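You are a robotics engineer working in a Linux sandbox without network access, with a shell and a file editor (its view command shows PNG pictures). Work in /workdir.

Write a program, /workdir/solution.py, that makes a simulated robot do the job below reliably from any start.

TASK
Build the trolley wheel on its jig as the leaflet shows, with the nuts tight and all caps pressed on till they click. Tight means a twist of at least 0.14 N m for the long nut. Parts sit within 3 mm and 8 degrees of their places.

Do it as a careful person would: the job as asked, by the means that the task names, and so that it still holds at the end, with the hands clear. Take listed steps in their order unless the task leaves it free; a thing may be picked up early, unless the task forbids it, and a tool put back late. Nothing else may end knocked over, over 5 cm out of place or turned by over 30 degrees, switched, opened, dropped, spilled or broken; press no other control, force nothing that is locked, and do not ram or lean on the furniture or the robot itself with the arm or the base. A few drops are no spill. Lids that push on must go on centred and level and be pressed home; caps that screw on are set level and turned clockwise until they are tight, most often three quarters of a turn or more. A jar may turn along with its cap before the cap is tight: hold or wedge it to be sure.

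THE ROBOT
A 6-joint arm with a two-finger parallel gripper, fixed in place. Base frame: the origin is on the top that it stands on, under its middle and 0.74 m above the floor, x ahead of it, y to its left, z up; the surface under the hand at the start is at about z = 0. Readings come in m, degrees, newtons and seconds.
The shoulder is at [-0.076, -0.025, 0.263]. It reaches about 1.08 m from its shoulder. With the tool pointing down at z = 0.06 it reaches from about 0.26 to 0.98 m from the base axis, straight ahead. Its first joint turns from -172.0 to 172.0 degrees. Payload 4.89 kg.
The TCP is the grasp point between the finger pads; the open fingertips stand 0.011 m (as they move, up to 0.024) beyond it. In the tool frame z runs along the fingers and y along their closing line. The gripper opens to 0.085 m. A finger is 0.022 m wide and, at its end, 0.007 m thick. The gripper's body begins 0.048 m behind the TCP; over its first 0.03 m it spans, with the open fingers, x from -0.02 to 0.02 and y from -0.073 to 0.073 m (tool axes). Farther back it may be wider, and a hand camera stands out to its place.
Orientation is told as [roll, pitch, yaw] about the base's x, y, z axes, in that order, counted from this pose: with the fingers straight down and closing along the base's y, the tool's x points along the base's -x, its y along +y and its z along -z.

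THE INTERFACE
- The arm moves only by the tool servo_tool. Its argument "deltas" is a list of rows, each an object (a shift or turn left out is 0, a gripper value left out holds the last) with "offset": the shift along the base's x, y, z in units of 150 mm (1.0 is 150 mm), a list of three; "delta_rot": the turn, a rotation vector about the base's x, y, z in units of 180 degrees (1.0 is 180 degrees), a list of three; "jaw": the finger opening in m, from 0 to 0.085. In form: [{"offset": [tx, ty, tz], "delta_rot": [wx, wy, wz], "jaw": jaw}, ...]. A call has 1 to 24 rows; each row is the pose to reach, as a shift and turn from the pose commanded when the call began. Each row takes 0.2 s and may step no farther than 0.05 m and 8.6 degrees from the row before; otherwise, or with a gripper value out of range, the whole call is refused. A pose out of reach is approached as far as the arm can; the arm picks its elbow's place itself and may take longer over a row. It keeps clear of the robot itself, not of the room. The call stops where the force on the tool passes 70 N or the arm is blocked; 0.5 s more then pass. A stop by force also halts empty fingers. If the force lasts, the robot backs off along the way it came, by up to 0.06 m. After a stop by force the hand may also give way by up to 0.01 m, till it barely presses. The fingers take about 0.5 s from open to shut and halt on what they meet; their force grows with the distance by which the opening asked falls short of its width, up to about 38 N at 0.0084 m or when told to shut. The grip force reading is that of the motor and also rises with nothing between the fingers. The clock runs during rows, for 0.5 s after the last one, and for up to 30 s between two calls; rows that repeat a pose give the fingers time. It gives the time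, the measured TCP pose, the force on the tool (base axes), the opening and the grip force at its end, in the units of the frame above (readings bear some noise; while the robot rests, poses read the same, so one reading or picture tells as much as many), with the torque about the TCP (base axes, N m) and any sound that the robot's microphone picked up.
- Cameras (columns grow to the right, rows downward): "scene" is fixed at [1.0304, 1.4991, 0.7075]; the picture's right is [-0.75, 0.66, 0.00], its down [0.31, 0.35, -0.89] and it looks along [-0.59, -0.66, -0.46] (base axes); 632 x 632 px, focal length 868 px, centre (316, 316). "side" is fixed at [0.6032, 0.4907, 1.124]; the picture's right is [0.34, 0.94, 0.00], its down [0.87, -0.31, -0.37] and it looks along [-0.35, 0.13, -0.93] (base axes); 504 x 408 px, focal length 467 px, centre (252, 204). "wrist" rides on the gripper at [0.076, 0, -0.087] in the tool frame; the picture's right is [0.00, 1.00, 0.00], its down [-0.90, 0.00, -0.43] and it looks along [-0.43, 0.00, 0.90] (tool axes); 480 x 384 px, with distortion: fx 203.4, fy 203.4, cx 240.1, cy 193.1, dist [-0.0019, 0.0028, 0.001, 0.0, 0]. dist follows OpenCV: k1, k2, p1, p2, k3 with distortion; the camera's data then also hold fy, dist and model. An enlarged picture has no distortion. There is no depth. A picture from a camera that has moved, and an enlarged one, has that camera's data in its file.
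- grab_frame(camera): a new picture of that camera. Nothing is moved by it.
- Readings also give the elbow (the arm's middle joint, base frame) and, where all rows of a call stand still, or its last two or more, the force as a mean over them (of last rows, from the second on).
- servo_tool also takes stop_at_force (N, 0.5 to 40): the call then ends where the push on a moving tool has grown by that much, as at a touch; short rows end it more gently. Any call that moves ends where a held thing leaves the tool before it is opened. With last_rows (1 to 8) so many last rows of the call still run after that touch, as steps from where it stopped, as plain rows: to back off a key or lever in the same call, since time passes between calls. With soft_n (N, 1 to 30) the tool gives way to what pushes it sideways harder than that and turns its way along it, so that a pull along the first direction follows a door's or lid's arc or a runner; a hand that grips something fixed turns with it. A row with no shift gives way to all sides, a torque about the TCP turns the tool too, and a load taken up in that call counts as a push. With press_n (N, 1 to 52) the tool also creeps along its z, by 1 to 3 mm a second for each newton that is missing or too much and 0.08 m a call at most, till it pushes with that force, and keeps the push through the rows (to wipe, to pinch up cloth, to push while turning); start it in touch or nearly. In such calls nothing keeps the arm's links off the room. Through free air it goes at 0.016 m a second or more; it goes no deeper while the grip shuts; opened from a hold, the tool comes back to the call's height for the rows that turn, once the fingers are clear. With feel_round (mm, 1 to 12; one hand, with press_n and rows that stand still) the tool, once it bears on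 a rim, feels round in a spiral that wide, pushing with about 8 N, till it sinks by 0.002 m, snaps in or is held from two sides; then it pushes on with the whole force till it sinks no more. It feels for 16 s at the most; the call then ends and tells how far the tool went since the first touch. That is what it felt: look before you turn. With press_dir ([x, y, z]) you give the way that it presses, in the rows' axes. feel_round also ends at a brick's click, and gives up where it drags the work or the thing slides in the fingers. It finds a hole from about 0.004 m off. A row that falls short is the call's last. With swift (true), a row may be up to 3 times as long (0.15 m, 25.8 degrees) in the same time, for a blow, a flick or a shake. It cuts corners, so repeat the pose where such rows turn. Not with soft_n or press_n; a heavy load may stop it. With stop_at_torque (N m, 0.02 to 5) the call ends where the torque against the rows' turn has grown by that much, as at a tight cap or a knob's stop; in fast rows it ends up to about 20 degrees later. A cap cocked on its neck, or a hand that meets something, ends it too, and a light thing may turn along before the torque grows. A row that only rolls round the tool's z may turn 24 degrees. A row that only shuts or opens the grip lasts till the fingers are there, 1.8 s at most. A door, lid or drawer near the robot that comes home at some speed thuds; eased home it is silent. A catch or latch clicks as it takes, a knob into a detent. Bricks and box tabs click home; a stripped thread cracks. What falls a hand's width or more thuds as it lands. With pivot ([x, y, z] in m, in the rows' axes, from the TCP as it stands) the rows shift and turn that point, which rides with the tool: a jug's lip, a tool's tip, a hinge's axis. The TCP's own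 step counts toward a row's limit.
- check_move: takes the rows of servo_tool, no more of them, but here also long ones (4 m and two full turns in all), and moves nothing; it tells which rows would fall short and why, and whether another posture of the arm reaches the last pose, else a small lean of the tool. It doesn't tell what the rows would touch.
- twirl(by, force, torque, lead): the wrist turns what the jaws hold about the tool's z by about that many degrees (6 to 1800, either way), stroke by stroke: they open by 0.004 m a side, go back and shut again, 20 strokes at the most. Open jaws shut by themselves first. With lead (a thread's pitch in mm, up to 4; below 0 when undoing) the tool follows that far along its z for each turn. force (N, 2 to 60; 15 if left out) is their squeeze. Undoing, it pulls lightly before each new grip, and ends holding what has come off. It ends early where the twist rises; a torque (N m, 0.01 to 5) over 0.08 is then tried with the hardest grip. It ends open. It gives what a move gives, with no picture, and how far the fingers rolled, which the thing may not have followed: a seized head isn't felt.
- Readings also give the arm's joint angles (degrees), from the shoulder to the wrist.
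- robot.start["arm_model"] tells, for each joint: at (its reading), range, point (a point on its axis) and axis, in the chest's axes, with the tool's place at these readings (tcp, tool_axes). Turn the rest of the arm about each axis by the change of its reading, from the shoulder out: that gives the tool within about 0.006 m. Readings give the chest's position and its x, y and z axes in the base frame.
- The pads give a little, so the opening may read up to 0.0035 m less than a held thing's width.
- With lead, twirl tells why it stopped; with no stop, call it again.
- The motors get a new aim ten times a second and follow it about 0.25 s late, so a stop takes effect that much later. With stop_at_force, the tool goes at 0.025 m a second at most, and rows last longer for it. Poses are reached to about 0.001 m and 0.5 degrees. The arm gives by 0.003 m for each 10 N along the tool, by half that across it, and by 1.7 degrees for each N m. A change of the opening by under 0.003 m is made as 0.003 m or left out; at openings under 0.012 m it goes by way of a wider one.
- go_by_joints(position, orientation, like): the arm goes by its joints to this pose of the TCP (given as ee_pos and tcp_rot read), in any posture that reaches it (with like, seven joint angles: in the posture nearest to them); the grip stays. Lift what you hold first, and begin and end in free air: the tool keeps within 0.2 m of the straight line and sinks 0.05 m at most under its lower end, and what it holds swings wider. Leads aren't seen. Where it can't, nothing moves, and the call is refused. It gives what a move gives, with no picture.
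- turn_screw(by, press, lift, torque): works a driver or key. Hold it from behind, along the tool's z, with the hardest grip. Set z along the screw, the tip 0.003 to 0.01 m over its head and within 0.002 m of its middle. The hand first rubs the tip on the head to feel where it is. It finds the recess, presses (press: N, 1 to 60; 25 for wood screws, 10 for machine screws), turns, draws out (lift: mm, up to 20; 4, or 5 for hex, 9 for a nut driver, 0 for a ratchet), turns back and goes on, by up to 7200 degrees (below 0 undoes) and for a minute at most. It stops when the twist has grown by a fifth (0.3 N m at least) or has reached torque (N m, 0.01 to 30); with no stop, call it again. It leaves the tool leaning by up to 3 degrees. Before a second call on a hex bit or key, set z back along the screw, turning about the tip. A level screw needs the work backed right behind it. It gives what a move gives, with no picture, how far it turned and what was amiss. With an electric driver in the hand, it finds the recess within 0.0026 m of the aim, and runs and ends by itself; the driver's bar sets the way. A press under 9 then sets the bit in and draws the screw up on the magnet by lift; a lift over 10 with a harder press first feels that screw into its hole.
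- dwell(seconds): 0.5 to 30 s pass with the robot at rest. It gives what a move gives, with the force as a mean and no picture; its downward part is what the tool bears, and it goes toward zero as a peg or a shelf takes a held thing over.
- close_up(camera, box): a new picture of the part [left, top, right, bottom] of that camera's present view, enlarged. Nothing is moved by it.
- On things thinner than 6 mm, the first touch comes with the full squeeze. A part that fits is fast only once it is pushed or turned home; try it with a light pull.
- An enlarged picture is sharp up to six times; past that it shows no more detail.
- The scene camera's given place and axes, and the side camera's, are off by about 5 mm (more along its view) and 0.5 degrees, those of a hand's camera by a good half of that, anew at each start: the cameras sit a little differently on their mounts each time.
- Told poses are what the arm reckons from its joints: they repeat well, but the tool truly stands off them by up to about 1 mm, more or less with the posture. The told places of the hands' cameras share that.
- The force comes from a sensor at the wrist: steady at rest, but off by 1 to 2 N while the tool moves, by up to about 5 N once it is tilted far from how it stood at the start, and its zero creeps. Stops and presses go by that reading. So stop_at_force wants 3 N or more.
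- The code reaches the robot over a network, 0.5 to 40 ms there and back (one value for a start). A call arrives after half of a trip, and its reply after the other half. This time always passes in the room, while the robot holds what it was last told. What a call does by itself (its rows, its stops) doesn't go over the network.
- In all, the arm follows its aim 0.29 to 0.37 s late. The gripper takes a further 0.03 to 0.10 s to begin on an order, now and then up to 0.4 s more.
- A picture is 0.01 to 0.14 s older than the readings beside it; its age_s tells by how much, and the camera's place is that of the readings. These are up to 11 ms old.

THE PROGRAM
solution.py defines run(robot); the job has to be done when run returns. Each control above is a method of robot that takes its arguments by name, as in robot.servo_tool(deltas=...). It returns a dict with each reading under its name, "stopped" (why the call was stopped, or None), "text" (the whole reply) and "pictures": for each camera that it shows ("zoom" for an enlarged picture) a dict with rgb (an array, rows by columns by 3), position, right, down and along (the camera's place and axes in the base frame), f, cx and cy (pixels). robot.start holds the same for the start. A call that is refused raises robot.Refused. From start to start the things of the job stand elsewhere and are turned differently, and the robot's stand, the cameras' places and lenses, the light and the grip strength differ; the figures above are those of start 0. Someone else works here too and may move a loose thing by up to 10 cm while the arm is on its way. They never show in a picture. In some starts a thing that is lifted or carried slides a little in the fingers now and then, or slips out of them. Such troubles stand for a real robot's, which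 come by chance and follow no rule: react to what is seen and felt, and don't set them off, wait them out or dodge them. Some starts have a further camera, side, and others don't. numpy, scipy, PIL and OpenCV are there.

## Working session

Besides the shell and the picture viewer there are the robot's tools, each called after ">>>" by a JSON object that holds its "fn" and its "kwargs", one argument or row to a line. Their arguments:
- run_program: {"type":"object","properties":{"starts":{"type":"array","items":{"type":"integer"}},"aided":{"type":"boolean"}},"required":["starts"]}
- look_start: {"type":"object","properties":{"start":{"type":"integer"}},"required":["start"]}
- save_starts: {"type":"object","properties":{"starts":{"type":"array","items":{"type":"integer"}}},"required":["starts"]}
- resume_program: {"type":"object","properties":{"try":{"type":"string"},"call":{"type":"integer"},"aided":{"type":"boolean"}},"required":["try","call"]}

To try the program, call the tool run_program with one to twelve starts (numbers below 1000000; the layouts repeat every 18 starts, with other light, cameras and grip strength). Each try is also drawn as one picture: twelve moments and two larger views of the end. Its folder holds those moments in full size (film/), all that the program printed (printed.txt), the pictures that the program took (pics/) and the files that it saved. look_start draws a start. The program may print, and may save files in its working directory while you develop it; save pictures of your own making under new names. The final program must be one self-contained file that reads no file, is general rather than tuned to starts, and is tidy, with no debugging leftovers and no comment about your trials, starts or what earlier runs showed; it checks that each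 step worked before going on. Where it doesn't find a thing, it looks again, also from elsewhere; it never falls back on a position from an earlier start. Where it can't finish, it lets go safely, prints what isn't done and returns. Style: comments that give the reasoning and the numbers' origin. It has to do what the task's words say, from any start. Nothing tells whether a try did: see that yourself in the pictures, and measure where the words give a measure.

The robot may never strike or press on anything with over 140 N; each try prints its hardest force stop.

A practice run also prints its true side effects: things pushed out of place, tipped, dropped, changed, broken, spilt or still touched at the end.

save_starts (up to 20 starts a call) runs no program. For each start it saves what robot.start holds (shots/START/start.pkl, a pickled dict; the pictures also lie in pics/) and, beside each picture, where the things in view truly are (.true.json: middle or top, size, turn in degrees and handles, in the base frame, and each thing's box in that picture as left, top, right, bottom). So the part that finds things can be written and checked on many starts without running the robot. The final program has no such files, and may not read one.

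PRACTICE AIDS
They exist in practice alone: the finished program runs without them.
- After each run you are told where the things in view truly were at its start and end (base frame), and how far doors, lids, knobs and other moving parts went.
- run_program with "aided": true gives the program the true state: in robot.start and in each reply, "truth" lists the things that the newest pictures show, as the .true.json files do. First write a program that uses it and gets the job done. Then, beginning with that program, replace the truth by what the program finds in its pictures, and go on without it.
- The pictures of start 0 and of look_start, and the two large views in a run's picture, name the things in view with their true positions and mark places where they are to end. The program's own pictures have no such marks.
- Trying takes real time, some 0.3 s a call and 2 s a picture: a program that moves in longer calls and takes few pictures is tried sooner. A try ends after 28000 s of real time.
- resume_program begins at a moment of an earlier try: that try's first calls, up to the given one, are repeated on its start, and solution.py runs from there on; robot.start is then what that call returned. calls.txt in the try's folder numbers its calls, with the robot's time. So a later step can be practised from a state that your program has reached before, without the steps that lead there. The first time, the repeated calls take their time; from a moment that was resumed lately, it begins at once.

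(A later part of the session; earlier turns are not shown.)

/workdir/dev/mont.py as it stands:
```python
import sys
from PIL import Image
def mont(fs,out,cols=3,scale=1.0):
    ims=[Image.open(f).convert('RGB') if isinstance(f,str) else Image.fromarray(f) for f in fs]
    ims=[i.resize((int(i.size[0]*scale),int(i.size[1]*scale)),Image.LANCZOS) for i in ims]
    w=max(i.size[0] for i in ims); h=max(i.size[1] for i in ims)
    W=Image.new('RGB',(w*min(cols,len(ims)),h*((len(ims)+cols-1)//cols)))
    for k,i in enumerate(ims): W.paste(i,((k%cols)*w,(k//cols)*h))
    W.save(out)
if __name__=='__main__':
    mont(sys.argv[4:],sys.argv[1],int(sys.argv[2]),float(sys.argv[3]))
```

View /workdir/tmp/a.png

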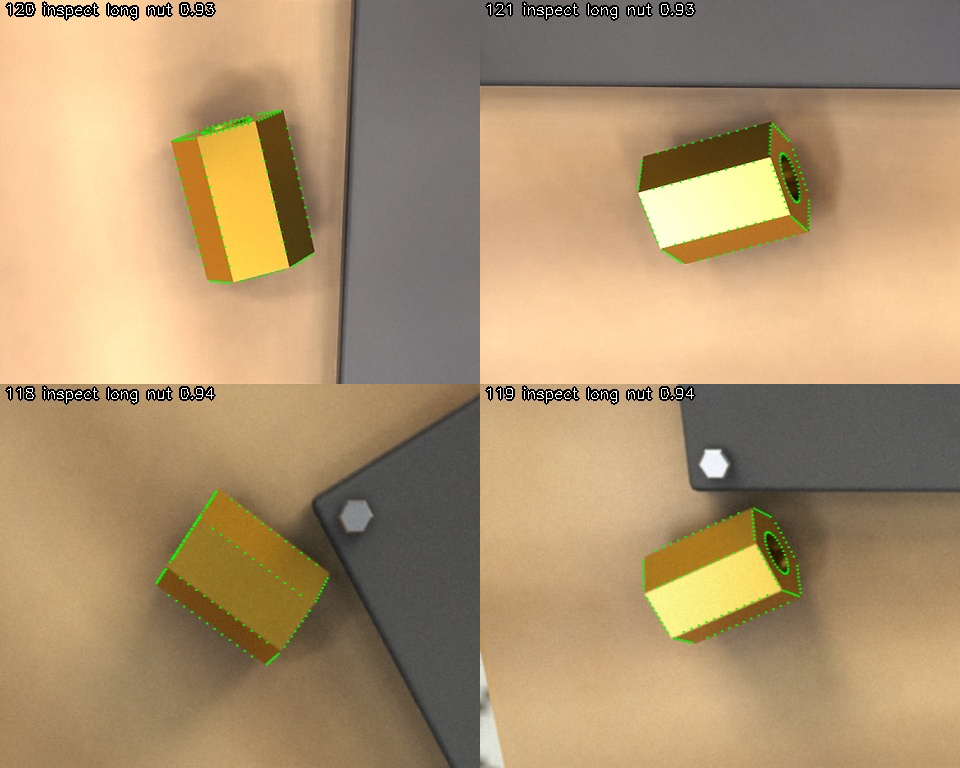

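```bash
cd /workdir && sed -n '/=== step 15/,$p' runs/038_start5/trace.txt | grep -v " scan " | cut -c1-150 | awk 'NR<22 || (NR>62 && NR<100)'; echo; sed -n '/=== step 8/,$p' runs/038_start11/trace.txt | grep -v " scan " | cut -c1-150 | head -24
```

```text
=== step 15 stud cap clock 2265 call 1137
  [260] inspect stud cap [392.9, 600.9, 0.0] yaw 0.0 tilt 0.0 m=0.95  t=110
  [262] glance stud cap [392.9, 601.3, 0.0] yaw 0.1 tilt 0.0 m=0.95  t=110
   down [ 0.1 -0.4 -0.3] cost 1.4229560936958782e-07
  [263] held stud cap [393.1, 600.7, 27.8] yaw 0.1 tilt 0.3 m=0.76  t=110
   held d [-0.2 -0.2 -0.1] rot [ 0.1 -0.3  0. ] w 16.8
  [264] held stud cap [230.0, 530.9, 114.2] yaw 29.9 tilt 0.6 m=0.84  t=110
   held d [ 0.4  0.4 -0.3] rot [ 0.3 -0.2  0. ] w 16.8
  [265] wheel hub [198.8, 499.9, 45.5] yaw 44.8 tilt 0.0 m=0.86  t=111
   insert stud cap short 1.2 err [-0.5  0.6  0. ] [-0.   0.1  1.2] [-0.2  0.   0.9]
  [266] on stud cap [230.5, 530.5, 99.2] yaw 44.8 tilt 0.3 m=0.93  t=111
   on: colour 1.00 depth 1.3 off 0.2
   heard snap
   press touch 115.4 level 113.9 snap
  [268] wheel hub [198.9, 499.7, 45.5] yaw 44.8 tilt 0.0 m=0.93  t=111
=== step 16 stud cap clock 2318 call 1178
  [269] inspect stud cap [49.8, 686.9, 0.0] yaw -0.0 tilt 0.0 m=0.64  t=114
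  [271] glance stud cap [49.6, 685.7, 0.0] yaw -0.0 tilt 0.0 m=0.43  t=114
#### Trying again: the stud cap has moved.
  [272] on stud cap [167.5, 468.8, 83.0] yaw 44.8 tilt 5.9 m=0.50  t=114
   on: colour 0.56 depth 12.4 off 0.7
   insert stud cap short 10.4 err [-0.1 -0.1  0. ] [ 0.1 -0.1 10.4] [-0.8 -0.8  1.2]
  [333] held stud cap [169.4, 468.2, 114.0] yaw 1.5 tilt 0.7 m=0.68  t=153
   held d [-0.2 -0.2 -0.3] rot [-0.7  0.4 -0.5] w 16.8
  [334] wheel hub [199.1, 499.4, 45.5] yaw 44.8 tilt 0.0 m=0.90  t=153
   insert stud cap short 10.6 err [-0.2  0.1  0. ] [-0.   0.1 10.6] [-1.  -0.7  1.5]
  [335] held stud cap [167.7, 469.9, 114.1] yaw 0.9 tilt 0.8 m=0.67  t=154
   held d [-0.2  0.   0.4] rot [1.2 0.5 0.2] w 16.8
  [336] wheel hub [199.3, 499.5, 45.5] yaw 44.8 tilt 0.0 m=0.93  t=154
   insert stud cap short 10.3 err [-0.   0.2  0. ] [ 0.   0.1 10.3] [-1.  -0.4  1.4]
  [337] held stud cap [166.5, 467.9, 114.1] yaw 1.5 tilt 1.1 m=0.68  t=154
   held d [ 0.5  0.3 -0.4] rot [-1.2  0.7 -0.4] w 16.8
  [338] wheel hub [199.1, 499.4, 45.5] yaw 44.8 tilt 0.0 m=0.90  t=154
   insert stud cap short 10.5 err [-0.2  0.1  0. ] [ 0.1  0.3 10.5] [-1.2 -0.9  1.2]
  [339] held stud cap [167.8, 469.0, 116.5] yaw 8.2 tilt 49.8 m=0.63  t=155
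   held d [ 4.6  0.1 -1.1] rot [  1.7 -50.1   0.4] w 16.8
  [340] wheel hub [199.0, 499.3, 45.5] yaw 44.8 tilt 0.0 m=0.91  t=155
   insert stud cap short 12.8 err [-0.2 -0.   0. ] [ 0.2 -0.  12.8] [0.5 1.7 1.7]
  [341] held stud cap [171.5, 468.0, 114.7] yaw 10.4 tilt 7.3 m=0.73  t=155
   held d [ 0.4 -0.4 -0.3] rot [ 9.  -0.7 -0.6] w 16.8
   insert stud cap short 12.9 err [0. 0. 0.] [-0.4  0.4 12.9] [0.7 1.4 1.2]
  [342] held stud cap [169.7, 469.5, 113.8] yaw 11.5 tilt 0.2 m=0.70  t=155
   held d [-0.3  0.5  0.1] rot [ 0.6 -0.1 -0.8] w 16.8
   insert stud cap short 12.6 err [0. 0. 0.] [-0.1  0.2 12.6] [0.9 1.5 1.7]
  [343] held stud cap [167.0, 470.6, 115.0] yaw 7.3 tilt 7.3 m=0.73  t=155
   held d [ 0.3 -0.2 -0.4] rot [-8.3 -0.1 -0.2] w 16.8
   insert stud cap short 13.2 err [0. 0. 0.] [ 0.4  0.5 13.2] [-0.3  1.8  1. ]
  [344] held stud cap [166.1, 469.6, 114.3] yaw 7.2 tilt 0.2 m=0.74  t=156
   held d [-0.   0.3 -0.2] rot [0.2 0.  0.1] w 16.8
   insert stud cap short 13.6 err [0. 0. 0.] [ 0.3 -0.1 13.6] [1.2 1.6 0.9]
  [345] held stud cap [165.2, 468.8, 114.0] yaw 6.2 tilt 0.4 m=0.73  t=156
   held d [-0.1 -0.1  0.4] rot [-0.8 -0.2  0.8] w 16.8
   insert stud cap short 13.6 err [0. 0. 0.] [-0.1  0.  13.6] [0.2 1.8 0.9]
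  [346] held stud cap [166.6, 466.3, 114.4] yaw 6.2 tilt 0.5 m=0.73  t=156
   held d [ 0.4 -0.1 -0.2] rot [0.1 0.2 0.1] w 16.8
   insert stud cap short 13.8 err [0. 0. 0.] [-0.4  0.  13.8] [0.  1.5 1.1]
  [347] held stud cap [168.4, 465.8, 113.8] yaw 6.1 tilt 0.8 m=0.76  t=156
   held d [-0.3  0.3  0.4] rot [0.5 0.1 0.3] w 16.8

=== step 8 washer clock 784 call 593
  [141] inspect washer [271.4, 653.4, 17.0] yaw 0.1 tilt 0.0 m=0.99  t=48
  [143] glance washer [271.2, 653.1, 17.0] yaw 0.0 tilt 0.0 m=1.00  t=48
   down [-0.1  0.3 -8.1] cost 2.0000001422956095
  [144] held washer [270.5, 653.0, 43.9] yaw 0.0 tilt 0.1 m=0.98  t=48
   held d [ 0.3  0.7 -0. ] rot [-0.1 -0.1 -0. ] w 21.6
  [145] held washer [169.5, 469.3, 115.0] yaw 0.0 tilt 0.3 m=1.00  t=48
   held d [-0.1 -0.2  0.1] rot [-0.   0.1 -0. ] w 21.6
  [146] wheel hub [200.4, 500.5, 45.5] yaw 45.1 tilt 0.0 m=0.85  t=48
   insert washer short 22.1 err [0.1 0.1 0. ] [ 0.2  0.1 22.1] [ 0.3 -0.5 -0.8]
  [147] held washer [169.0, 468.9, 115.7] yaw 0.0 tilt 1.5 m=0.97  t=48
   held d [0.3 0.1 0.2] rot [ 0.  1. -0.] w 21.6
  [148] wheel hub [200.2, 500.3, 45.5] yaw 45.1 tilt 0.0 m=0.78  t=49
   insert washer short 22.1 err [-0.2 -0.1  0. ] [ 0.2 -0.5 22.1] [ 0.   0.8 -0.3]
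  [149] held washer [168.8, 469.3, 115.2] yaw 0.0 tilt 1.1 m=0.99  t=49
   held d [-0.4  0.  -0.1] rot [-0.   1.1  0. ] w 21.6
  [150] wheel hub [200.2, 500.2, 45.5] yaw 45.1 tilt 0.0 m=0.78  t=49
   insert washer short 22.1 err [-0.2 -0.2  0. ] [-0.6  0.  22.1] [-1.4 -1.1 -0.4]
  [151] held washer [170.6, 469.3, 116.0] yaw 0.0 tilt 1.2 m=0.94  t=49
   held d [ 0.1 -0.1 -0.2] rot [-0.   1.6  0. ] w 21.6
  [152] wheel hub [200.3, 500.5, 45.5] yaw 45.1 tilt 0.0 m=0.80  t=49
   insert washer short 22.6 err [-0.1  0.1  0. ] [ 0.7 -0.4 22.6] [ 0.5 -0.7 -0.4]
  [153] held washer [169.3, 470.9, 115.3] yaw 0.1 tilt 3.4 m=0.95  t=49
   held d [-0.3  0.   0. ] rot [ 0.   3.7 -0. ] w 21.6
```

```bash
cd /workdir && sed -n '/=== step 19/,$p' runs/038_start3/trace.txt | grep -v " scan " | cut -c1-150 | head -50
```

```text
=== step 19 hub cap clock 2580 call 1438
  [341] inspect hub cap [49.5, 562.4, 0.0] yaw -0.3 tilt 0.0 m=0.89  t=125
  [343] glance hub cap [49.3, 562.6, 0.0] yaw -0.5 tilt 0.0 m=0.89  t=126
   down [-0.2  0.2  0.4] cost 2.0123637985610307e-07
  [344] held hub cap [49.2, 562.6, 28.1] yaw -0.5 tilt 0.1 m=0.82  t=126
   held d [ 0.1  0.1 -0.5] rot [-0. -0.  0.] w 47.6
   !! servo_tool stopped in row 7: the held thing left the tool; the commanded pose is now the measured one
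#### Trying again: the hub cap slipped out of the fingers.
  [345] on hub cap [202.7, 447.1, 80.3] yaw 44.5 tilt 0.9 m=0.20  t=126
   on: colour 0.04 depth -0.3 off 3.8
  [348] inspect hub cap [161.9, 576.4, 6.2] yaw -206.3 tilt 4.2 m=0.88  t=130
  [350] glance hub cap [160.4, 579.6, 6.2] yaw -204.9 tilt 4.2 m=0.44  t=130
#### Trying again: the hub cap has moved.
  [351] on hub cap [202.5, 447.2, 80.1] yaw 44.5 tilt 0.6 m=0.20  t=131
   on: colour 0.02 depth -3.2 off 3.6
  [354] inspect hub cap [161.7, 576.7, 6.1] yaw -257.1 tilt 5.0 m=0.89  t=134
  [356] glance hub cap [160.3, 579.2, 6.1] yaw -254.3 tilt 5.0 m=0.42  t=134
#### Trying again: the hub cap has moved.
  [357] on hub cap [202.8, 446.8, 73.5] yaw 44.5 tilt 0.8 m=0.21  t=135
   on: colour 0.04 depth 3.7 off 4.2
  [360] inspect hub cap [161.8, 576.6, 6.0] yaw -206.2 tilt 4.8 m=0.87  t=138
  [362] glance hub cap [160.4, 579.2, 6.0] yaw -202.3 tilt 4.8 m=0.42  t=138
#### Trying again: the hub cap has moved.
  [363] on hub cap [202.6, 447.1, 79.7] yaw 44.5 tilt 0.6 m=0.21  t=139
   on: colour 0.03 depth -2.5 off 3.8
  [366] inspect hub cap [161.9, 576.4, 6.2] yaw -154.7 tilt 4.1 m=0.88  t=142
  [368] glance hub cap [163.6, 575.4, 6.2] yaw -153.7 tilt 4.1 m=0.85  t=143
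   down [-0.  -0.4  0.5] cost 0.6882375079987924
  [369] held hub cap [157.2, 600.2, 33.1] yaw -153.7 tilt 0.1 m=0.61  t=143
   held d [-1.4 -0.1  1. ] rot [4.2 0.2 0. ] w 48.0
  [370] held hub cap [200.2, 449.6, 101.1] yaw -183.7 tilt 0.2 m=0.64  t=144
   held d [0.3 0.1 0.2] rot [-0.   0.1 -0. ] w 48.0
  [371] wheel hub [199.9, 449.7, 45.5] yaw 44.5 tilt 0.0 m=0.95  t=144
   insert hub cap short 19.3 err [-0.2 -0.2  0. ] [ 0.2  0.  19.3] [-1.   0.8  2.4]
  [372] held hub cap [199.8, 450.0, 101.3] yaw -183.7 tilt 0.4 m=0.63  t=145
   held d [-0.3  0.3 -0.1] rot [-0.1  0.1 -0. ] w 48.0
  [373] wheel hub [199.7, 450.0, 45.5] yaw 44.5 tilt 0.0 m=0.95  t=145
   insert hub cap short 19.7 err [-0.4  0.1  0. ] [ 0.2  0.1 19.7] [-0.1  0.   2.2]
  [374] held hub cap [200.1, 449.9, 101.3] yaw -183.7 tilt 0.5 m=0.64  t=146
   held d [ 0.2 -0.1 -0.3] rot [-0.   0.3  0. ] w 48.0
  [375] wheel hub [201.6, 449.3, 45.5] yaw 44.5 tilt 0.0 m=0.71  t=146
   insert hub cap short 19.7 err [ 1.6 -0.6  0. ] [-0.4 -0.4 19.7] [-0.4 -0.5  2.5]
  [376] held hub cap [203.0, 449.8, 101.5] yaw -183.7 tilt 0.2 m=0.65  t=147
   held d [-0.1  0.  -0.2] rot [-0.2 -0.2 -0. ] w 48.0
  [377] wheel hub [199.5, 449.9, 45.5] yaw 44.5 tilt 0.0 m=0.89  t=147
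   insert hub cap short 20.1 err [-0.5  0.   0. ] [ 0.2  0.6 20. ] [-0.7 -0.4  2.6]
  [378] held hub cap [199.2, 451.0, 100.7] yaw -183.7 tilt 0.2 m=0.63  t=147
   held d [-0.2 -0.4 -0.2] rot [-0.1  0.3  0. ] w 47.6
  [379] wheel hub [199.9, 450.1, 45.5] yaw 44.5 tilt 0.0 m=0.91  t=148
   insert hub cap short 20.2 err [-0.2  0.2  0. ] [ 0.4  0.2 20.2] [-0.2  0.4  2. ]
```

```bash
cd /workdir && python3 dev/mont.py tmp/a.png 4 0.8 runs/038_start5/v{269,270,271,333}.jpg runs/038_start3/v{348,349,350,370}.jpg runs/038_start11/v{145,146,153,154}.jpg
```

```text
(no output)
```

View /workdir/tmp/a.png

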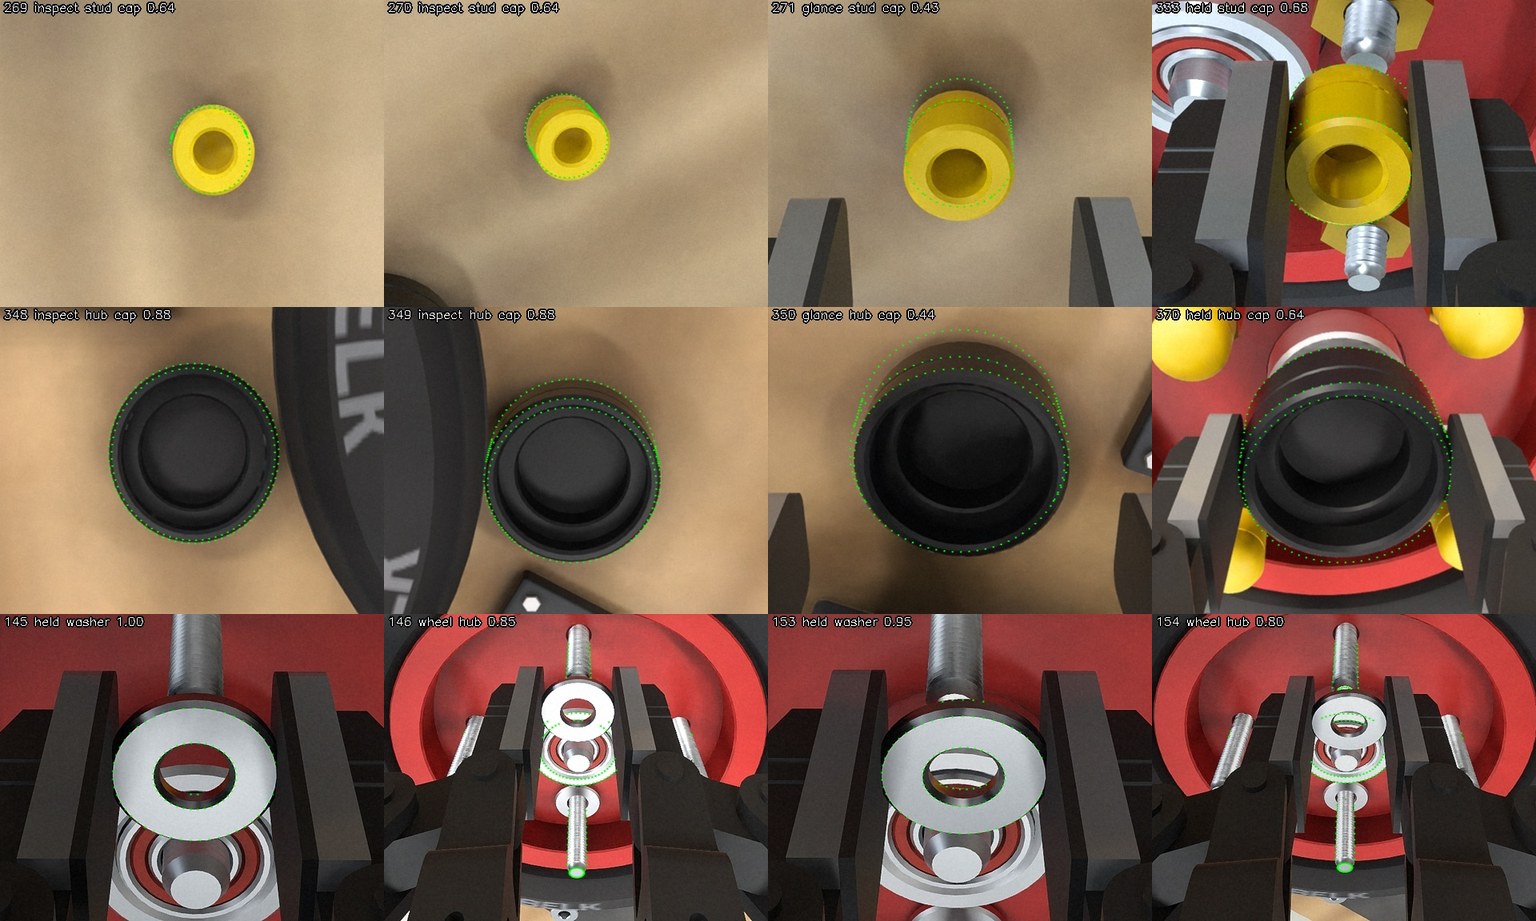

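```bash
cd /workdir && grep -E "^\[(144|145|147|149)\]" runs/038_start11/moves.txt | cut -c1-230; grep -h -A7 "glance washer" runs/038_start{6,9,15,17,11}/trace.txt | grep -E "down|insert" | cut -c1-90 | paste - - | head -20; grep -n "stud cap" runs/038_start5/trace.txt | grep -v " scan " | head -24 | cut -c1-130
```

```text
[144] 797.9 #603 servo n=1 [] jaw=None p=[270.7, 652.6, 61.3] r=[-0.1, -0.2, 44.8] F=[1.2, 0.4, -0.4] M=[-0.06, 0.17, 0.01] w=0.0316 
[144] 799.2 #604 servo n=3 [] jaw=None p=[271.8, 653.1, 61.4] r=[0.3, -0.1, 45.3] F=[0.5, -0.5, -0.2] M=[0.07, 0.08, 0.01] w=0.0316 
[144] 800.5 #605 servo n=3 [] jaw=None p=[270.4, 653.4, 61.2] r=[0.2, -0.1, 45.2] F=[0.5, 0.2, -0.6] M=[-0.04, 0.09, 0.0] w=0.0316 
[144] 801.8 #606 servo n=3 [] jaw=None p=[271.5, 653.4, 61.1] r=[-0.3, -0.1, 44.7] F=[0.2, 0.2, -0.5] M=[-0.06, 0.03, 0.01] w=0.0316 
[144] 803.0 #607 servo n=3 [] jaw=None p=[271.0, 652.8, 60.7] r=[0.1, 0.3, 45.1] F=[0.9, 0.7, -0.6] M=[-0.12, 0.14, -0.01] w=0.0316 
[144] 804.5 #608 servo n=4 ['stop_at_force'] jaw=None p=[271.2, 653.0, 41.8] r=[0.1, 0.3, 45.1] F=[0.2, -0.3, -0.2] M=[0.04, 0.05, 0.01] w=0.0316 
[144] 805.6 #609 servo n=2 ['stop_at_force'] jaw=None p=[271.2, 653.3, 35.6] r=[0.1, 0.3, 45.1] F=[0.8, -0.6, 0.1] M=[0.09, 0.14, 0.02] w=0.0316 
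[144] 806.7 #610 servo n=2 [] jaw=None p=[271.1, 653.4, 33.4] r=[0.1, 0.3, 45.1] F=[0.1, 0.5, 0.0] M=[-0.08, 0.01, 0.01] w=0.0316 
[144] 807.8 #611 servo n=1 [] jaw=0.012499999999999999 p=[271.1, 653.4, 33.4] r=[0.1, 0.3, 45.1] F=[0.3, 0.6, -0.3] M=[-0.08, 0.04, 0.0] w=0.0216 
[144] 809.5 #612 servo n=5 [] jaw=None p=[271.2, 653.0, 60.3] r=[0.1, 0.3, 45.1] F=[1.4, -0.1, -1.1] M=[0.02, 0.21, -0.02] w=0.0216 
[145] 813.8 #615 servo n=17 [] jaw=None p=[170.0, 469.5, 131.4] r=[-0.3, 0.5, 45.1] F=[0.6, 0.1, 0.1] M=[-0.02, 0.09, 0.03] w=0.0216 
[147] 815.0 #618 servo n=1 [] jaw=None p=[170.2, 469.5, 131.8] r=[0.1, 0.1, 45.1] F=[0.4, 0.0, 0.6] M=[-0.01, 0.07, 0.03] w=0.0216 
[147] 816.3 #619 servo n=3 [] jaw=None p=[169.9, 469.5, 131.7] r=[0.1, 0.1, 45.1] F=[0.3, -0.3, -0.9] M=[0.06, 0.05, 0.0] w=0.0216 
[147] 818.0 #620 servo n=11 ['stop_at_force'] jaw=None p=[170.0, 469.5, 121.5] r=[0.1, 0.1, 45.1] F=[0.3, -0.5, -0.8] M=[0.05, 0.06, 0.0] w=0.0216 stopped in row 6: the force on the tool changed by as much a
[147] 818.9 #621 servo n=1 [] jaw=None p=[169.8, 469.3, 132.3] r=[-0.4, 0.7, 45.1] F=[0.5, -0.1, -1.2] M=[0.02, 0.07, -0.02] w=0.0216 
[149] 820.1 #624 servo n=1 [] jaw=None p=[169.3, 468.8, 131.9] r=[0.1, -0.7, 45.1] F=[0.6, 0.1, -0.8] M=[-0.02, 0.12, -0.01] w=0.0216 
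[149] 821.4 #625 servo n=3 [] jaw=None p=[170.0, 469.6, 131.9] r=[0.1, -0.8, 45.1] F=[0.7, -0.2, -0.5] M=[0.03, 0.09, 0.03] w=0.0216 
[149] 822.7 #626 servo n=3 [] jaw=None p=[169.2, 468.9, 131.2] r=[0.1, -0.8, 45.1] F=[0.4, 0.2, -0.7] M=[-0.04, 0.07, 0.01] w=0.0216 
[149] 824.0 #627 servo n=3 [] jaw=None p=[169.9, 469.4, 131.3] r=[0.1, -0.8, 45.1] F=[0.8, 0.0, -0.6] M=[-0.01, 0.1, 0.01] w=0.0216 
[149] 825.2 #628 servo n=3 [] jaw=None p=[169.9, 468.9, 131.7] r=[0.1, -0.8, 45.1] F=[-0.1, 0.3, 0.5] M=[-0.05, -0.01, -0.01] w=0.0216 
[149] 826.9 #629 servo n=11 ['stop_at_force'] jaw=None p=[169.9, 468.6, 121.7] r=[0.1, -0.8, 45.1] F=[0.0, 0.8, -0.3] M=[-0.13, 0.01, -0.01] w=0.0216 stopped in row 5: the force on the tool changed by as much a
[149] 827.8 #630 servo n=1 [] jaw=None p=[169.1, 469.1, 131.7] r=[-0.5, -0.8, 45.1] F=[0.5, -0.3, -0.4] M=[0.03, 0.08, -0.03] w=0.0216 
   down [-0.   0.1 -8.9] cost 2.00000020123638	   insert washer short 0.0 err [-0.1  0.1  0. ] [ 0.1 -0.2 -0.1] [ 0.9 -0.5  0.6]
   down [ 0.2  0.5 -7.9] cost 2.00000020123638	   insert washer short 0.0 err [-0.6 -0.1 -0. ] [-0.1  0.2 -0.5] [ 0.8 -0.4  1.1]
   down [0.7 0.2 0.6] cost 2.0123637985610307e-07	   insert washer short 0.0 err [-0.2  0.3  0. ] [ 0.3  0.2 -0.1] [0.9 0.1 0.6]
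   down [ 0.4 -0.   0.3] cost 2.4646322079509747e-07	   insert washer short 0.0 err [-0.5  0.4  0. ] [0.2 0.2 0.2] [ 1.2 -0.9  1. ]
   down [ 0.   0.2 -7.9] cost 2.000000284591214	   insert washer short 0.0 err [-0.1 -0.2  0. ] [-0.1  0.1 -0.3] [ 0.2 -0.2  0.3]
   down [-0.3  0.3 -8. ] cost 2.00000020123638	   insert washer short 22.1 err [0.2 0.3 0. ] [ 0.1 -0.3 22.1] [ 0.1 -0.2  0.1]
   down [ 0.6 -0.5 -0.2] cost 2.0123637985610307e-07	   insert washer short 0.0 err [0.1 0.1 0. ] [0.3 0.3 0.4] [-0.2 -0.3  1.2]
   down [ 0.2 -0.2 -9.1] cost 2.000000246463221	   insert washer short 0.0 err [-0.  -0.1  0. ] [ 0.1 -0.2 -0.3] [-0.1  0.   0.4]
   down [ 0.2  0.3 -7.7] cost 2.0000001422956095	   down [-0.3 -0.1 -9.1] cost 2.0000001422956095
   insert washer short 0.0 err [-0.3 -0.6  0. ] [-0.1  0.1  0.3] [-0.4 -0.4  0.4]	   down [ 0.  -0.2 -0.4] cost 1.4229560936958782e-07
   insert washer short 0.0 err [ 0.1 -0.1  0. ] [-0.1  0.4 -0.6] [-0.7 -0.4  0.2]	   down [  0.    0.2 -10. ] cost 2.000000246463221
   insert washer short 0.0 err [ 0.2 -0.1  0. ] [ 0.1  0.4 -0.6] [-0.4 -0.4 -0.1]	   down [ 0.2  0.2 -1.3] cost 2.0
   insert washer short 0.0 err [ 0.1 -0.   0. ] [ 0.2 -0.4 -0. ] [-0.3 -0.4  0.2]	   down [-0.3  0.1 -7.8] cost 2.00000020123638
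   down [-0.6 -0.6 -0. ] cost 1.4229560936958782e-07	   insert washer short 0.0 err [ 0.2 -0.   0. ] [-0.2 -0.1 -0.2] [-0.5  0.1  0.8]
   down [-0.2 -0.1 -0. ] cost 2.0123637985610307e-07	   insert washer short 0.0 err [-0.3  0.1  0. ] [-0.1  0.2  0.1] [-0.2  0.1  0.6]
   down [-0.2 -0.2 -8. ] cost 2.00000020123638	   insert washer short 0.0 err [0.1 0.  0. ] [-0.3 -0.4 -0.2] [-0.3  0.5  0.5]
   down [-0.3  0.1 -1.3] cost 2.00000020123638	   insert washer short 0.0 err [-0.2 -0.1  0. ] [ 0.2 -0.  -0. ] [-0.6 -0.1  0.4]
   down [ 0.1 -0.1 -7.7] cost 2.0000002012363827	   insert washer short 0.0 err [-0.  -0.9  0. ] [ 0.  -0.2  0.3] [0.8 0.6 0.2]
   down [-0.1  0.3 -8.1] cost 2.0000001422956095	   insert washer short 22.1 err [0.1 0.1 0. ] [ 0.2  0.1 22.1] [ 0.3 -0.5 -0.8]
106:  [73] inspect stud cap [268.6, 597.4, 0.0] yaw 0.0 tilt 0.0 m=0.93  t=33
107:  [75] glance stud cap [268.6, 597.4, 0.0] yaw 0.0 tilt 0.0 m=0.95  t=33
109:  [76] held stud cap [268.8, 597.5, 27.9] yaw 0.0 tilt 0.4 m=0.88  t=33
111:  [77] held stud cap [149.6, 799.2, 29.6] yaw 15.2 tilt 2.5 m=0.89  t=34
140:  [98] inspect stud cap [315.1, 794.2, 3.2] yaw 0.2 tilt 5.6 m=0.89  t=41
141:  [100] glance stud cap [315.5, 794.5, 3.2] yaw 4.6 tilt 5.6 m=0.43  t=41
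142:#### Trying again: the stud cap has moved.
161:  [120] inspect stud cap [315.9, 794.9, 0.0] yaw -0.1 tilt 0.0 m=0.66  t=57
162:  [122] glance stud cap [315.6, 796.0, 0.0] yaw -0.1 tilt 0.0 m=0.47  t=57
164:  [123] held stud cap [314.8, 796.9, 30.8] yaw -0.1 tilt 30.8 m=0.76  t=57
166:  [124] held stud cap [50.2, 689.5, 34.4] yaw 0.6 tilt 0.5 m=0.71  t=57
357:=== step 15 stud cap clock 2265 call 1137
358:  [260] inspect stud cap [392.9, 600.9, 0.0] yaw 0.0 tilt 0.0 m=0.95  t=110
359:  [262] glance stud cap [392.9, 601.3, 0.0] yaw 0.1 tilt 0.0 m=0.95  t=110
361:  [263] held stud cap [393.1, 600.7, 27.8] yaw 0.1 tilt 0.3 m=0.76  t=110
363:  [264] held stud cap [230.0, 530.9, 114.2] yaw 29.9 tilt 0.6 m=0.84  t=110
366:   insert stud cap short 1.2 err [-0.5  0.6  0. ] [-0.   0.1  1.2] [-0.2  0.   0.9]
367:  [266] on stud cap [230.5, 530.5, 99.2] yaw 44.8 tilt 0.3 m=0.93  t=111
372:=== step 16 stud cap clock 2318 call 1178
373:  [269] inspect stud cap [49.8, 686.9, 0.0] yaw -0.0 tilt 0.0 m=0.64  t=114
374:  [271] glance stud cap [49.6, 685.7, 0.0] yaw -0.0 tilt 0.0 m=0.43  t=114
375:#### Trying again: the stud cap has moved.
376:  [272] on stud cap [167.5, 468.8, 83.0] yaw 44.8 tilt 5.9 m=0.50  t=114
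382:  [278] inspect stud cap [49.4, 687.1, 0.0] yaw -0.0 tilt 0.0 m=0.68  t=119
```

```bash
cd /workdir && f() { sed -n "/=== step $2 /,/=== step $(($2+1)) /p" runs/038_start$1/trace.txt | grep -v " scan " | cut -c1-140 | head -$3; echo; }; f 14 6 14; grep "check" runs/038_start14/moves.txt | grep -E "^\[109\]" | cut -c1-200 | sort | uniq -c | head -5; grep -n -B22 "couldn't be taken" runs/038_start14/trace.txt | grep -v " scan " | cut -c1-120 | head -24; grep -B16 "couldn't be taken" runs/038_start8/trace.txt | grep -v " scan " | cut -c1-120
```

```text
=== step 6 upper rim half clock 573 call 453
  [104] inspect upper rim half [298.1, 914.3, 0.0] yaw 81.8 tilt 0.0 m=0.94  t=36
  [106] glance upper rim half [298.8, 914.2, 0.0] yaw 82.4 tilt 0.0 m=0.83  t=37
   down [ 0.2  1.  -3.2] cost 4.166666666666667
  [107] inspect upper rim half [296.4, 789.4, 3.4] yaw 79.9 tilt 5.2 m=1.00  t=39
#### Trying again: the fingers can't get at the upper rim half.
  [109] on upper rim half [199.5, 500.6, 65.2] yaw 44.7 tilt 1.1 m=0.57  t=40
   on: colour 0.13 depth 4.5 off 0.1
  [133] inspect upper rim half [296.1, 789.3, 4.3] yaw 79.9 tilt 4.9 m=1.00  t=62
  [135] inspect upper rim half [296.3, 789.3, 3.1] yaw 79.9 tilt 5.0 m=1.00  t=65
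#### Trying again: the fingers can't get at the upper rim half.
  [137] on upper rim half [199.8, 500.2, 65.9] yaw 44.8 tilt 2.8 m=0.57  t=66
   on: colour 0.06 depth 2.5 off 0.4
  [162] inspect upper rim half [295.7, 789.1, 3.5] yaw 79.9 tilt 4.9 m=1.00  t=88

388-   held d [-0.1  0.1  0.2] rot [ 0.   0.1 -0. ] w 19.5
389-  [317] inspect long nut [290.2, 282.3, 8.5] yaw -224.5 tilt 90.0 m=0.82  t=186
390-  [319] glance long nut [290.3, 281.8, 8.5] yaw -224.6 tilt 90.0 m=0.98  t=186
391-   down [ 0.5 -0.  -0.1] cost 0.0
392-  [320] held long nut [290.4, 281.8, 35.5] yaw -228.3 tilt 90.0 m=0.99  t=187
393-   held d [-0.5 -0.3  0.9] rot [ 0.  -0.   0.1] w 19.5
394-  [321] held long nut [290.5, 281.5, 38.2] yaw -66.7 tilt 90.0 m=0.99  t=187
395-   held d [ 0.1 -0.2 -0.2] rot [-0.   0.1  0. ] w 19.5
396-  [322] inspect long nut [290.7, 282.2, 8.5] yaw -224.8 tilt 90.0 m=0.86  t=188
397-  [324] glance long nut [290.5, 281.8, 8.5] yaw -224.7 tilt 90.0 m=0.95  t=188
398-   down [ 0.5 -0.  -0.5] cost 0.0
399-  [325] held long nut [290.6, 281.5, 36.5] yaw -69.7 tilt 90.2 m=0.99  t=188
400-   held d [-0.4 -0.5  0.8] rot [-0.1  0.2  0.3] w 19.5
401-  [326] held long nut [290.3, 281.3, 38.1] yaw -46.4 tilt 90.2 m=0.99  t=189
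402-   held d [ 0.2  0.  -0.1] rot [0.1 0.  0. ] w 19.5
403-  [327] inspect long nut [291.1, 282.3, 8.5] yaw -225.0 tilt 90.0 m=0.87  t=189
404-  [329] glance long nut [290.9, 281.9, 8.5] yaw -225.0 tilt 90.0 m=0.97  t=189
405-   down [ 0.2  0.1 -0.4] cost 0.0
406-  [330] held long nut [290.6, 281.8, 36.3] yaw -132.5 tilt 90.0 m=0.99  t=190
407-   held d [ 0.  -0.   0.2] rot [-0.6  0.   0.2] w 19.5
408-  [331] held long nut [290.9, 281.8, 38.0] yaw -141.9 tilt 90.0 m=0.99  t=190
409-   held d [-0.2 -0.3  0. ] rot [ 0.5 -0.   0.1] w 19.5
410:#### Trying again: the long nut couldn't be taken.
--
  [257] held long nut [71.2, 844.2, 37.9] yaw 29.8 tilt 90.0 m=1.00  t=90
   held d [0.2 0.  0.3] rot [-0.   0.   0.1] w 19.6
  [258] inspect long nut [72.0, 844.5, 8.5] yaw -241.5 tilt 90.0 m=0.91  t=91
  [260] glance long nut [71.8, 844.0, 8.5] yaw -241.5 tilt 90.0 m=0.95  t=91
   down [-0.1  0.2 -0.3] cost 0.0
  [261] held long nut [72.2, 843.8, 36.2] yaw 70.5 tilt 89.9 m=0.98  t=91
   held d [-0.4 -0.2  0.5] rot [ 0.1 -0.1  0.7] w 19.6
  [262] held long nut [72.1, 844.9, 37.8] yaw -94.9 tilt 90.1 m=0.93  t=92
   held d [ 0.2 -0.2  0.2] rot [-0.1  0.1 -0. ] w 19.6
  [263] inspect long nut [71.2, 845.0, 8.5] yaw -242.2 tilt 90.0 m=0.92  t=92
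  [265] glance long nut [71.0, 844.7, 8.5] yaw -242.2 tilt 90.0 m=0.94  t=92
   down [ 0.2 -0.2 -0. ] cost 0.0
  [266] held long nut [71.2, 844.2, 35.6] yaw -74.2 tilt 90.2 m=0.99  t=92
   held d [-0.  -0.5  0.5] rot [-0.   0.2  0.2] w 19.6
  [267] held long nut [71.4, 845.1, 38.3] yaw -90.1 tilt 90.1 m=0.99  t=93
   held d [ 0.1 -0.1 -0.1] rot [-0.  -0.1 -0. ] w 19.6
#### Trying again: the long nut couldn't be taken.
```

```bash
cd /workdir && f() { sed -n "/=== step $2 /,/=== step $(($2+1)) /p" runs/038_start$1/trace.txt | grep -v " scan " | cut -c1-140 | head -$3; echo; }; f 16 3 32; grep -B8 -A3 '!!' runs/038_start13/trace.txt | cut -c1-140; f 8 3 16; grep -B12 "wouldn't go on" runs/038_start16/trace.txt | cut -c1-120
```

```text
=== step 3 bearing clock 359 call 260
#### Trying again: no bearing is to be seen.
  [66] on bearing [149.0, 501.1, 70.8] yaw 45.0 tilt 3.6 m=0.45  t=47
   on: colour 0.26 depth 7.9 off 1.9
  [88] inspect bearing [151.8, 499.7, 65.0] yaw -89.9 tilt 13.9 m=0.85  t=67
#### Trying again: the fingers can't get at the bearing.
  [90] on bearing [150.0, 499.2, 67.1] yaw 44.9 tilt 1.8 m=0.66  t=68
   on: colour 0.22 depth 13.8 off 0.3
  [115] inspect bearing [150.1, 499.3, 66.3] yaw -205.4 tilt 2.2 m=0.98  t=89
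#### Trying again: the fingers can't get at the bearing.
  [117] on bearing [149.3, 498.7, 68.2] yaw 45.0 tilt 2.4 m=0.51  t=89
   on: colour 0.21 depth 12.8 off 1.0
  [139] inspect bearing [150.4, 499.5, 65.7] yaw 0.0 tilt 1.4 m=0.97  t=109
#### Trying again: the fingers can't get at the bearing.
  [141] on bearing [150.9, 499.3, 68.5] yaw 44.9 tilt 3.7 m=0.55  t=110
   on: colour 0.21 depth 8.3 off 0.9
  [167] inspect bearing [153.5, 495.2, 63.5] yaw -0.0 tilt 0.0 m=0.47  t=133
  [169] inspect bearing [13.5, 474.9, 40.0] yaw -83.6 tilt 98.5 m=0.50  t=136
  [171] inspect bearing [286.2, 398.8, 20.7] yaw -196.1 tilt 82.7 m=0.49  t=139
  [173] inspect bearing [368.9, 501.4, -0.9] yaw 51.5 tilt 0.4 m=0.91  t=142
  [175] inspect bearing [368.7, 501.6, 0.0] yaw 0.2 tilt 0.0 m=0.88  t=142
  [177] glance bearing [363.0, 497.8, 0.0] yaw 0.2 tilt 0.0 m=0.24  t=142
#### Trying again: the bearing has moved.
  [178] on bearing [149.5, 499.6, 70.6] yaw 45.0 tilt 2.7 m=0.49  t=143
   on: colour 0.23 depth 8.0 off 0.5
  [198] inspect bearing [288.1, 469.2, 0.0] yaw 0.2 tilt 0.0 m=0.92  t=156
  [200] glance bearing [288.5, 469.2, 0.0] yaw 0.5 tilt 0.0 m=0.88  t=156
   down [0.4 0.3 0.1] cost 2.0123637985610307e-07
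  [201] held bearing [289.0, 469.5, 26.5] yaw 0.5 tilt 0.2 m=0.95  t=156
   held d [-0.2 -1.2  0.8] rot [-0.1 -0.1  0. ] w 27.1
  [202] held bearing [149.5, 499.8, 100.9] yaw 10.5 tilt 0.5 m=0.92  t=156
   held d [-0.1  0.3 -0. ] rot [-0.1  0.2 -0. ] w 27.1

   held d [-0.3  0.6  1.1] rot [-0.2  0.4 -0. ] w 28.0
  [73] held bearing [200.4, 499.8, 101.0] yaw 40.7 tilt 0.4 m=0.94  t=39
   held d [-0.2 -0.2 -0. ] rot [ 0.2  0.2 -0. ] w 28.0
  [74] wheel hub [200.0, 499.9, 45.5] yaw 45.2 tilt 0.0 m=0.83  t=40
   insert bearing short 3.9 err [-0.  -0.3  0. ] [-0.3  0.3  3.9] [-0.2  0.2  0.7]
   pushed -0.0016936325206437656 [-3.12 -1.25 15.34]
  [75] on bearing [199.7, 500.6, 87.0] yaw 45.2 tilt 1.2 m=0.69  t=40
   on: colour 0.31 depth -11.3 off 0.5
   !! servo_tool stopped in row 3: the force on the tool passed its limit at 78 N (the readings are from after the stop); the commanded pose
   press touch 97.5 level 85.6 
  [77] wheel hub [199.8, 500.5, 45.5] yaw 45.2 tilt 0.0 m=0.80  t=40
=== step 4 lower rim half clock 352 call 274
=== step 3 bearing clock 237 call 202
  [61] inspect bearing [43.0, 503.8, 0.0] yaw 0.2 tilt 0.0 m=0.94  t=28
  [63] glance bearing [42.9, 503.3, 0.0] yaw 0.5 tilt 0.0 m=1.00  t=28
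   down [0.3 0.1 0.6] cost 0.0
  [64] held bearing [43.3, 503.3, 26.4] yaw 0.5 tilt 0.5 m=0.98  t=28
   held d [-0.5 -0.3  0.9] rot [ 0.1  0.4 -0. ] w 27.6
  [65] held bearing [199.7, 499.4, 101.3] yaw -19.7 tilt 0.2 m=0.97  t=28
   held d [-0.2 -0.3 -0.1] rot [-0.   0.1  0. ] w 27.6
  [66] wheel hub [200.2, 499.1, 45.5] yaw 44.4 tilt 0.0 m=0.90  t=28
   insert bearing short 4.5 err [ 0.2 -0.2  0. ] [-0.1 -0.4  4.5] [-0.6  1.1  0.3]
   pushed 0.0004880611714728608 [-1.3  -1.93 17.37]
  [67] on bearing [200.1, 499.4, 90.2] yaw 44.4 tilt 2.1 m=0.99  t=29
   on: colour 0.31 depth -0.7 off 0.2
   press touch 98.6 level 93.7 
   !! servo_tool stopped in row 3: the held thing left the tool; the commanded pose is now the measured one
   press touch 93.9 level 86.0 

  [431] held stud cap [116.5, 469.9, 114.4] yaw -31.3 tilt 0.4 m=0.74  t=233
   held d [-0.   0.1 -0.3] rot [ 0.1 -0.1  0.1] w 16.8
   insert stud cap short 13.2 err [0. 0. 0.] [ 0.1  0.2 13.2] [0.7 0.2 0.9]
  [432] held stud cap [115.9, 468.3, 114.2] yaw -31.3 tilt 1.0 m=0.65  t=233
   held d [ 0.2 -0.3 -0.5] rot [-0.7 -0.8 -0.4] w 16.8
   insert stud cap short 14.9 err [0. 0. 0.] [ 0.3  0.2 14.9] [0.9 0.  0.9]
  [433] held stud cap [117.4, 466.7, 114.8] yaw -31.4 tilt 1.1 m=0.72  t=233
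   held d [ 0.5 -0.1 -0.2] rot [0.8 0.8 0.4] w 16.8
   insert stud cap short 15.4 err [0. 0. 0.] [ 0.1  0.4 15.4] [0.5 0.6 1. ]
  [434] held stud cap [118.5, 465.7, 114.2] yaw -31.3 tilt 0.1 m=0.72  t=234
   held d [-0.3  0.1 -0.1] rot [0.  0.2 0. ] w 16.8
   insert stud cap short 14.9 err [0. 0. 0.] [-0.3  0.3 14.8] [0.7 0.5 0.8]
#### Trying again: the stud cap wouldn't go on.
```

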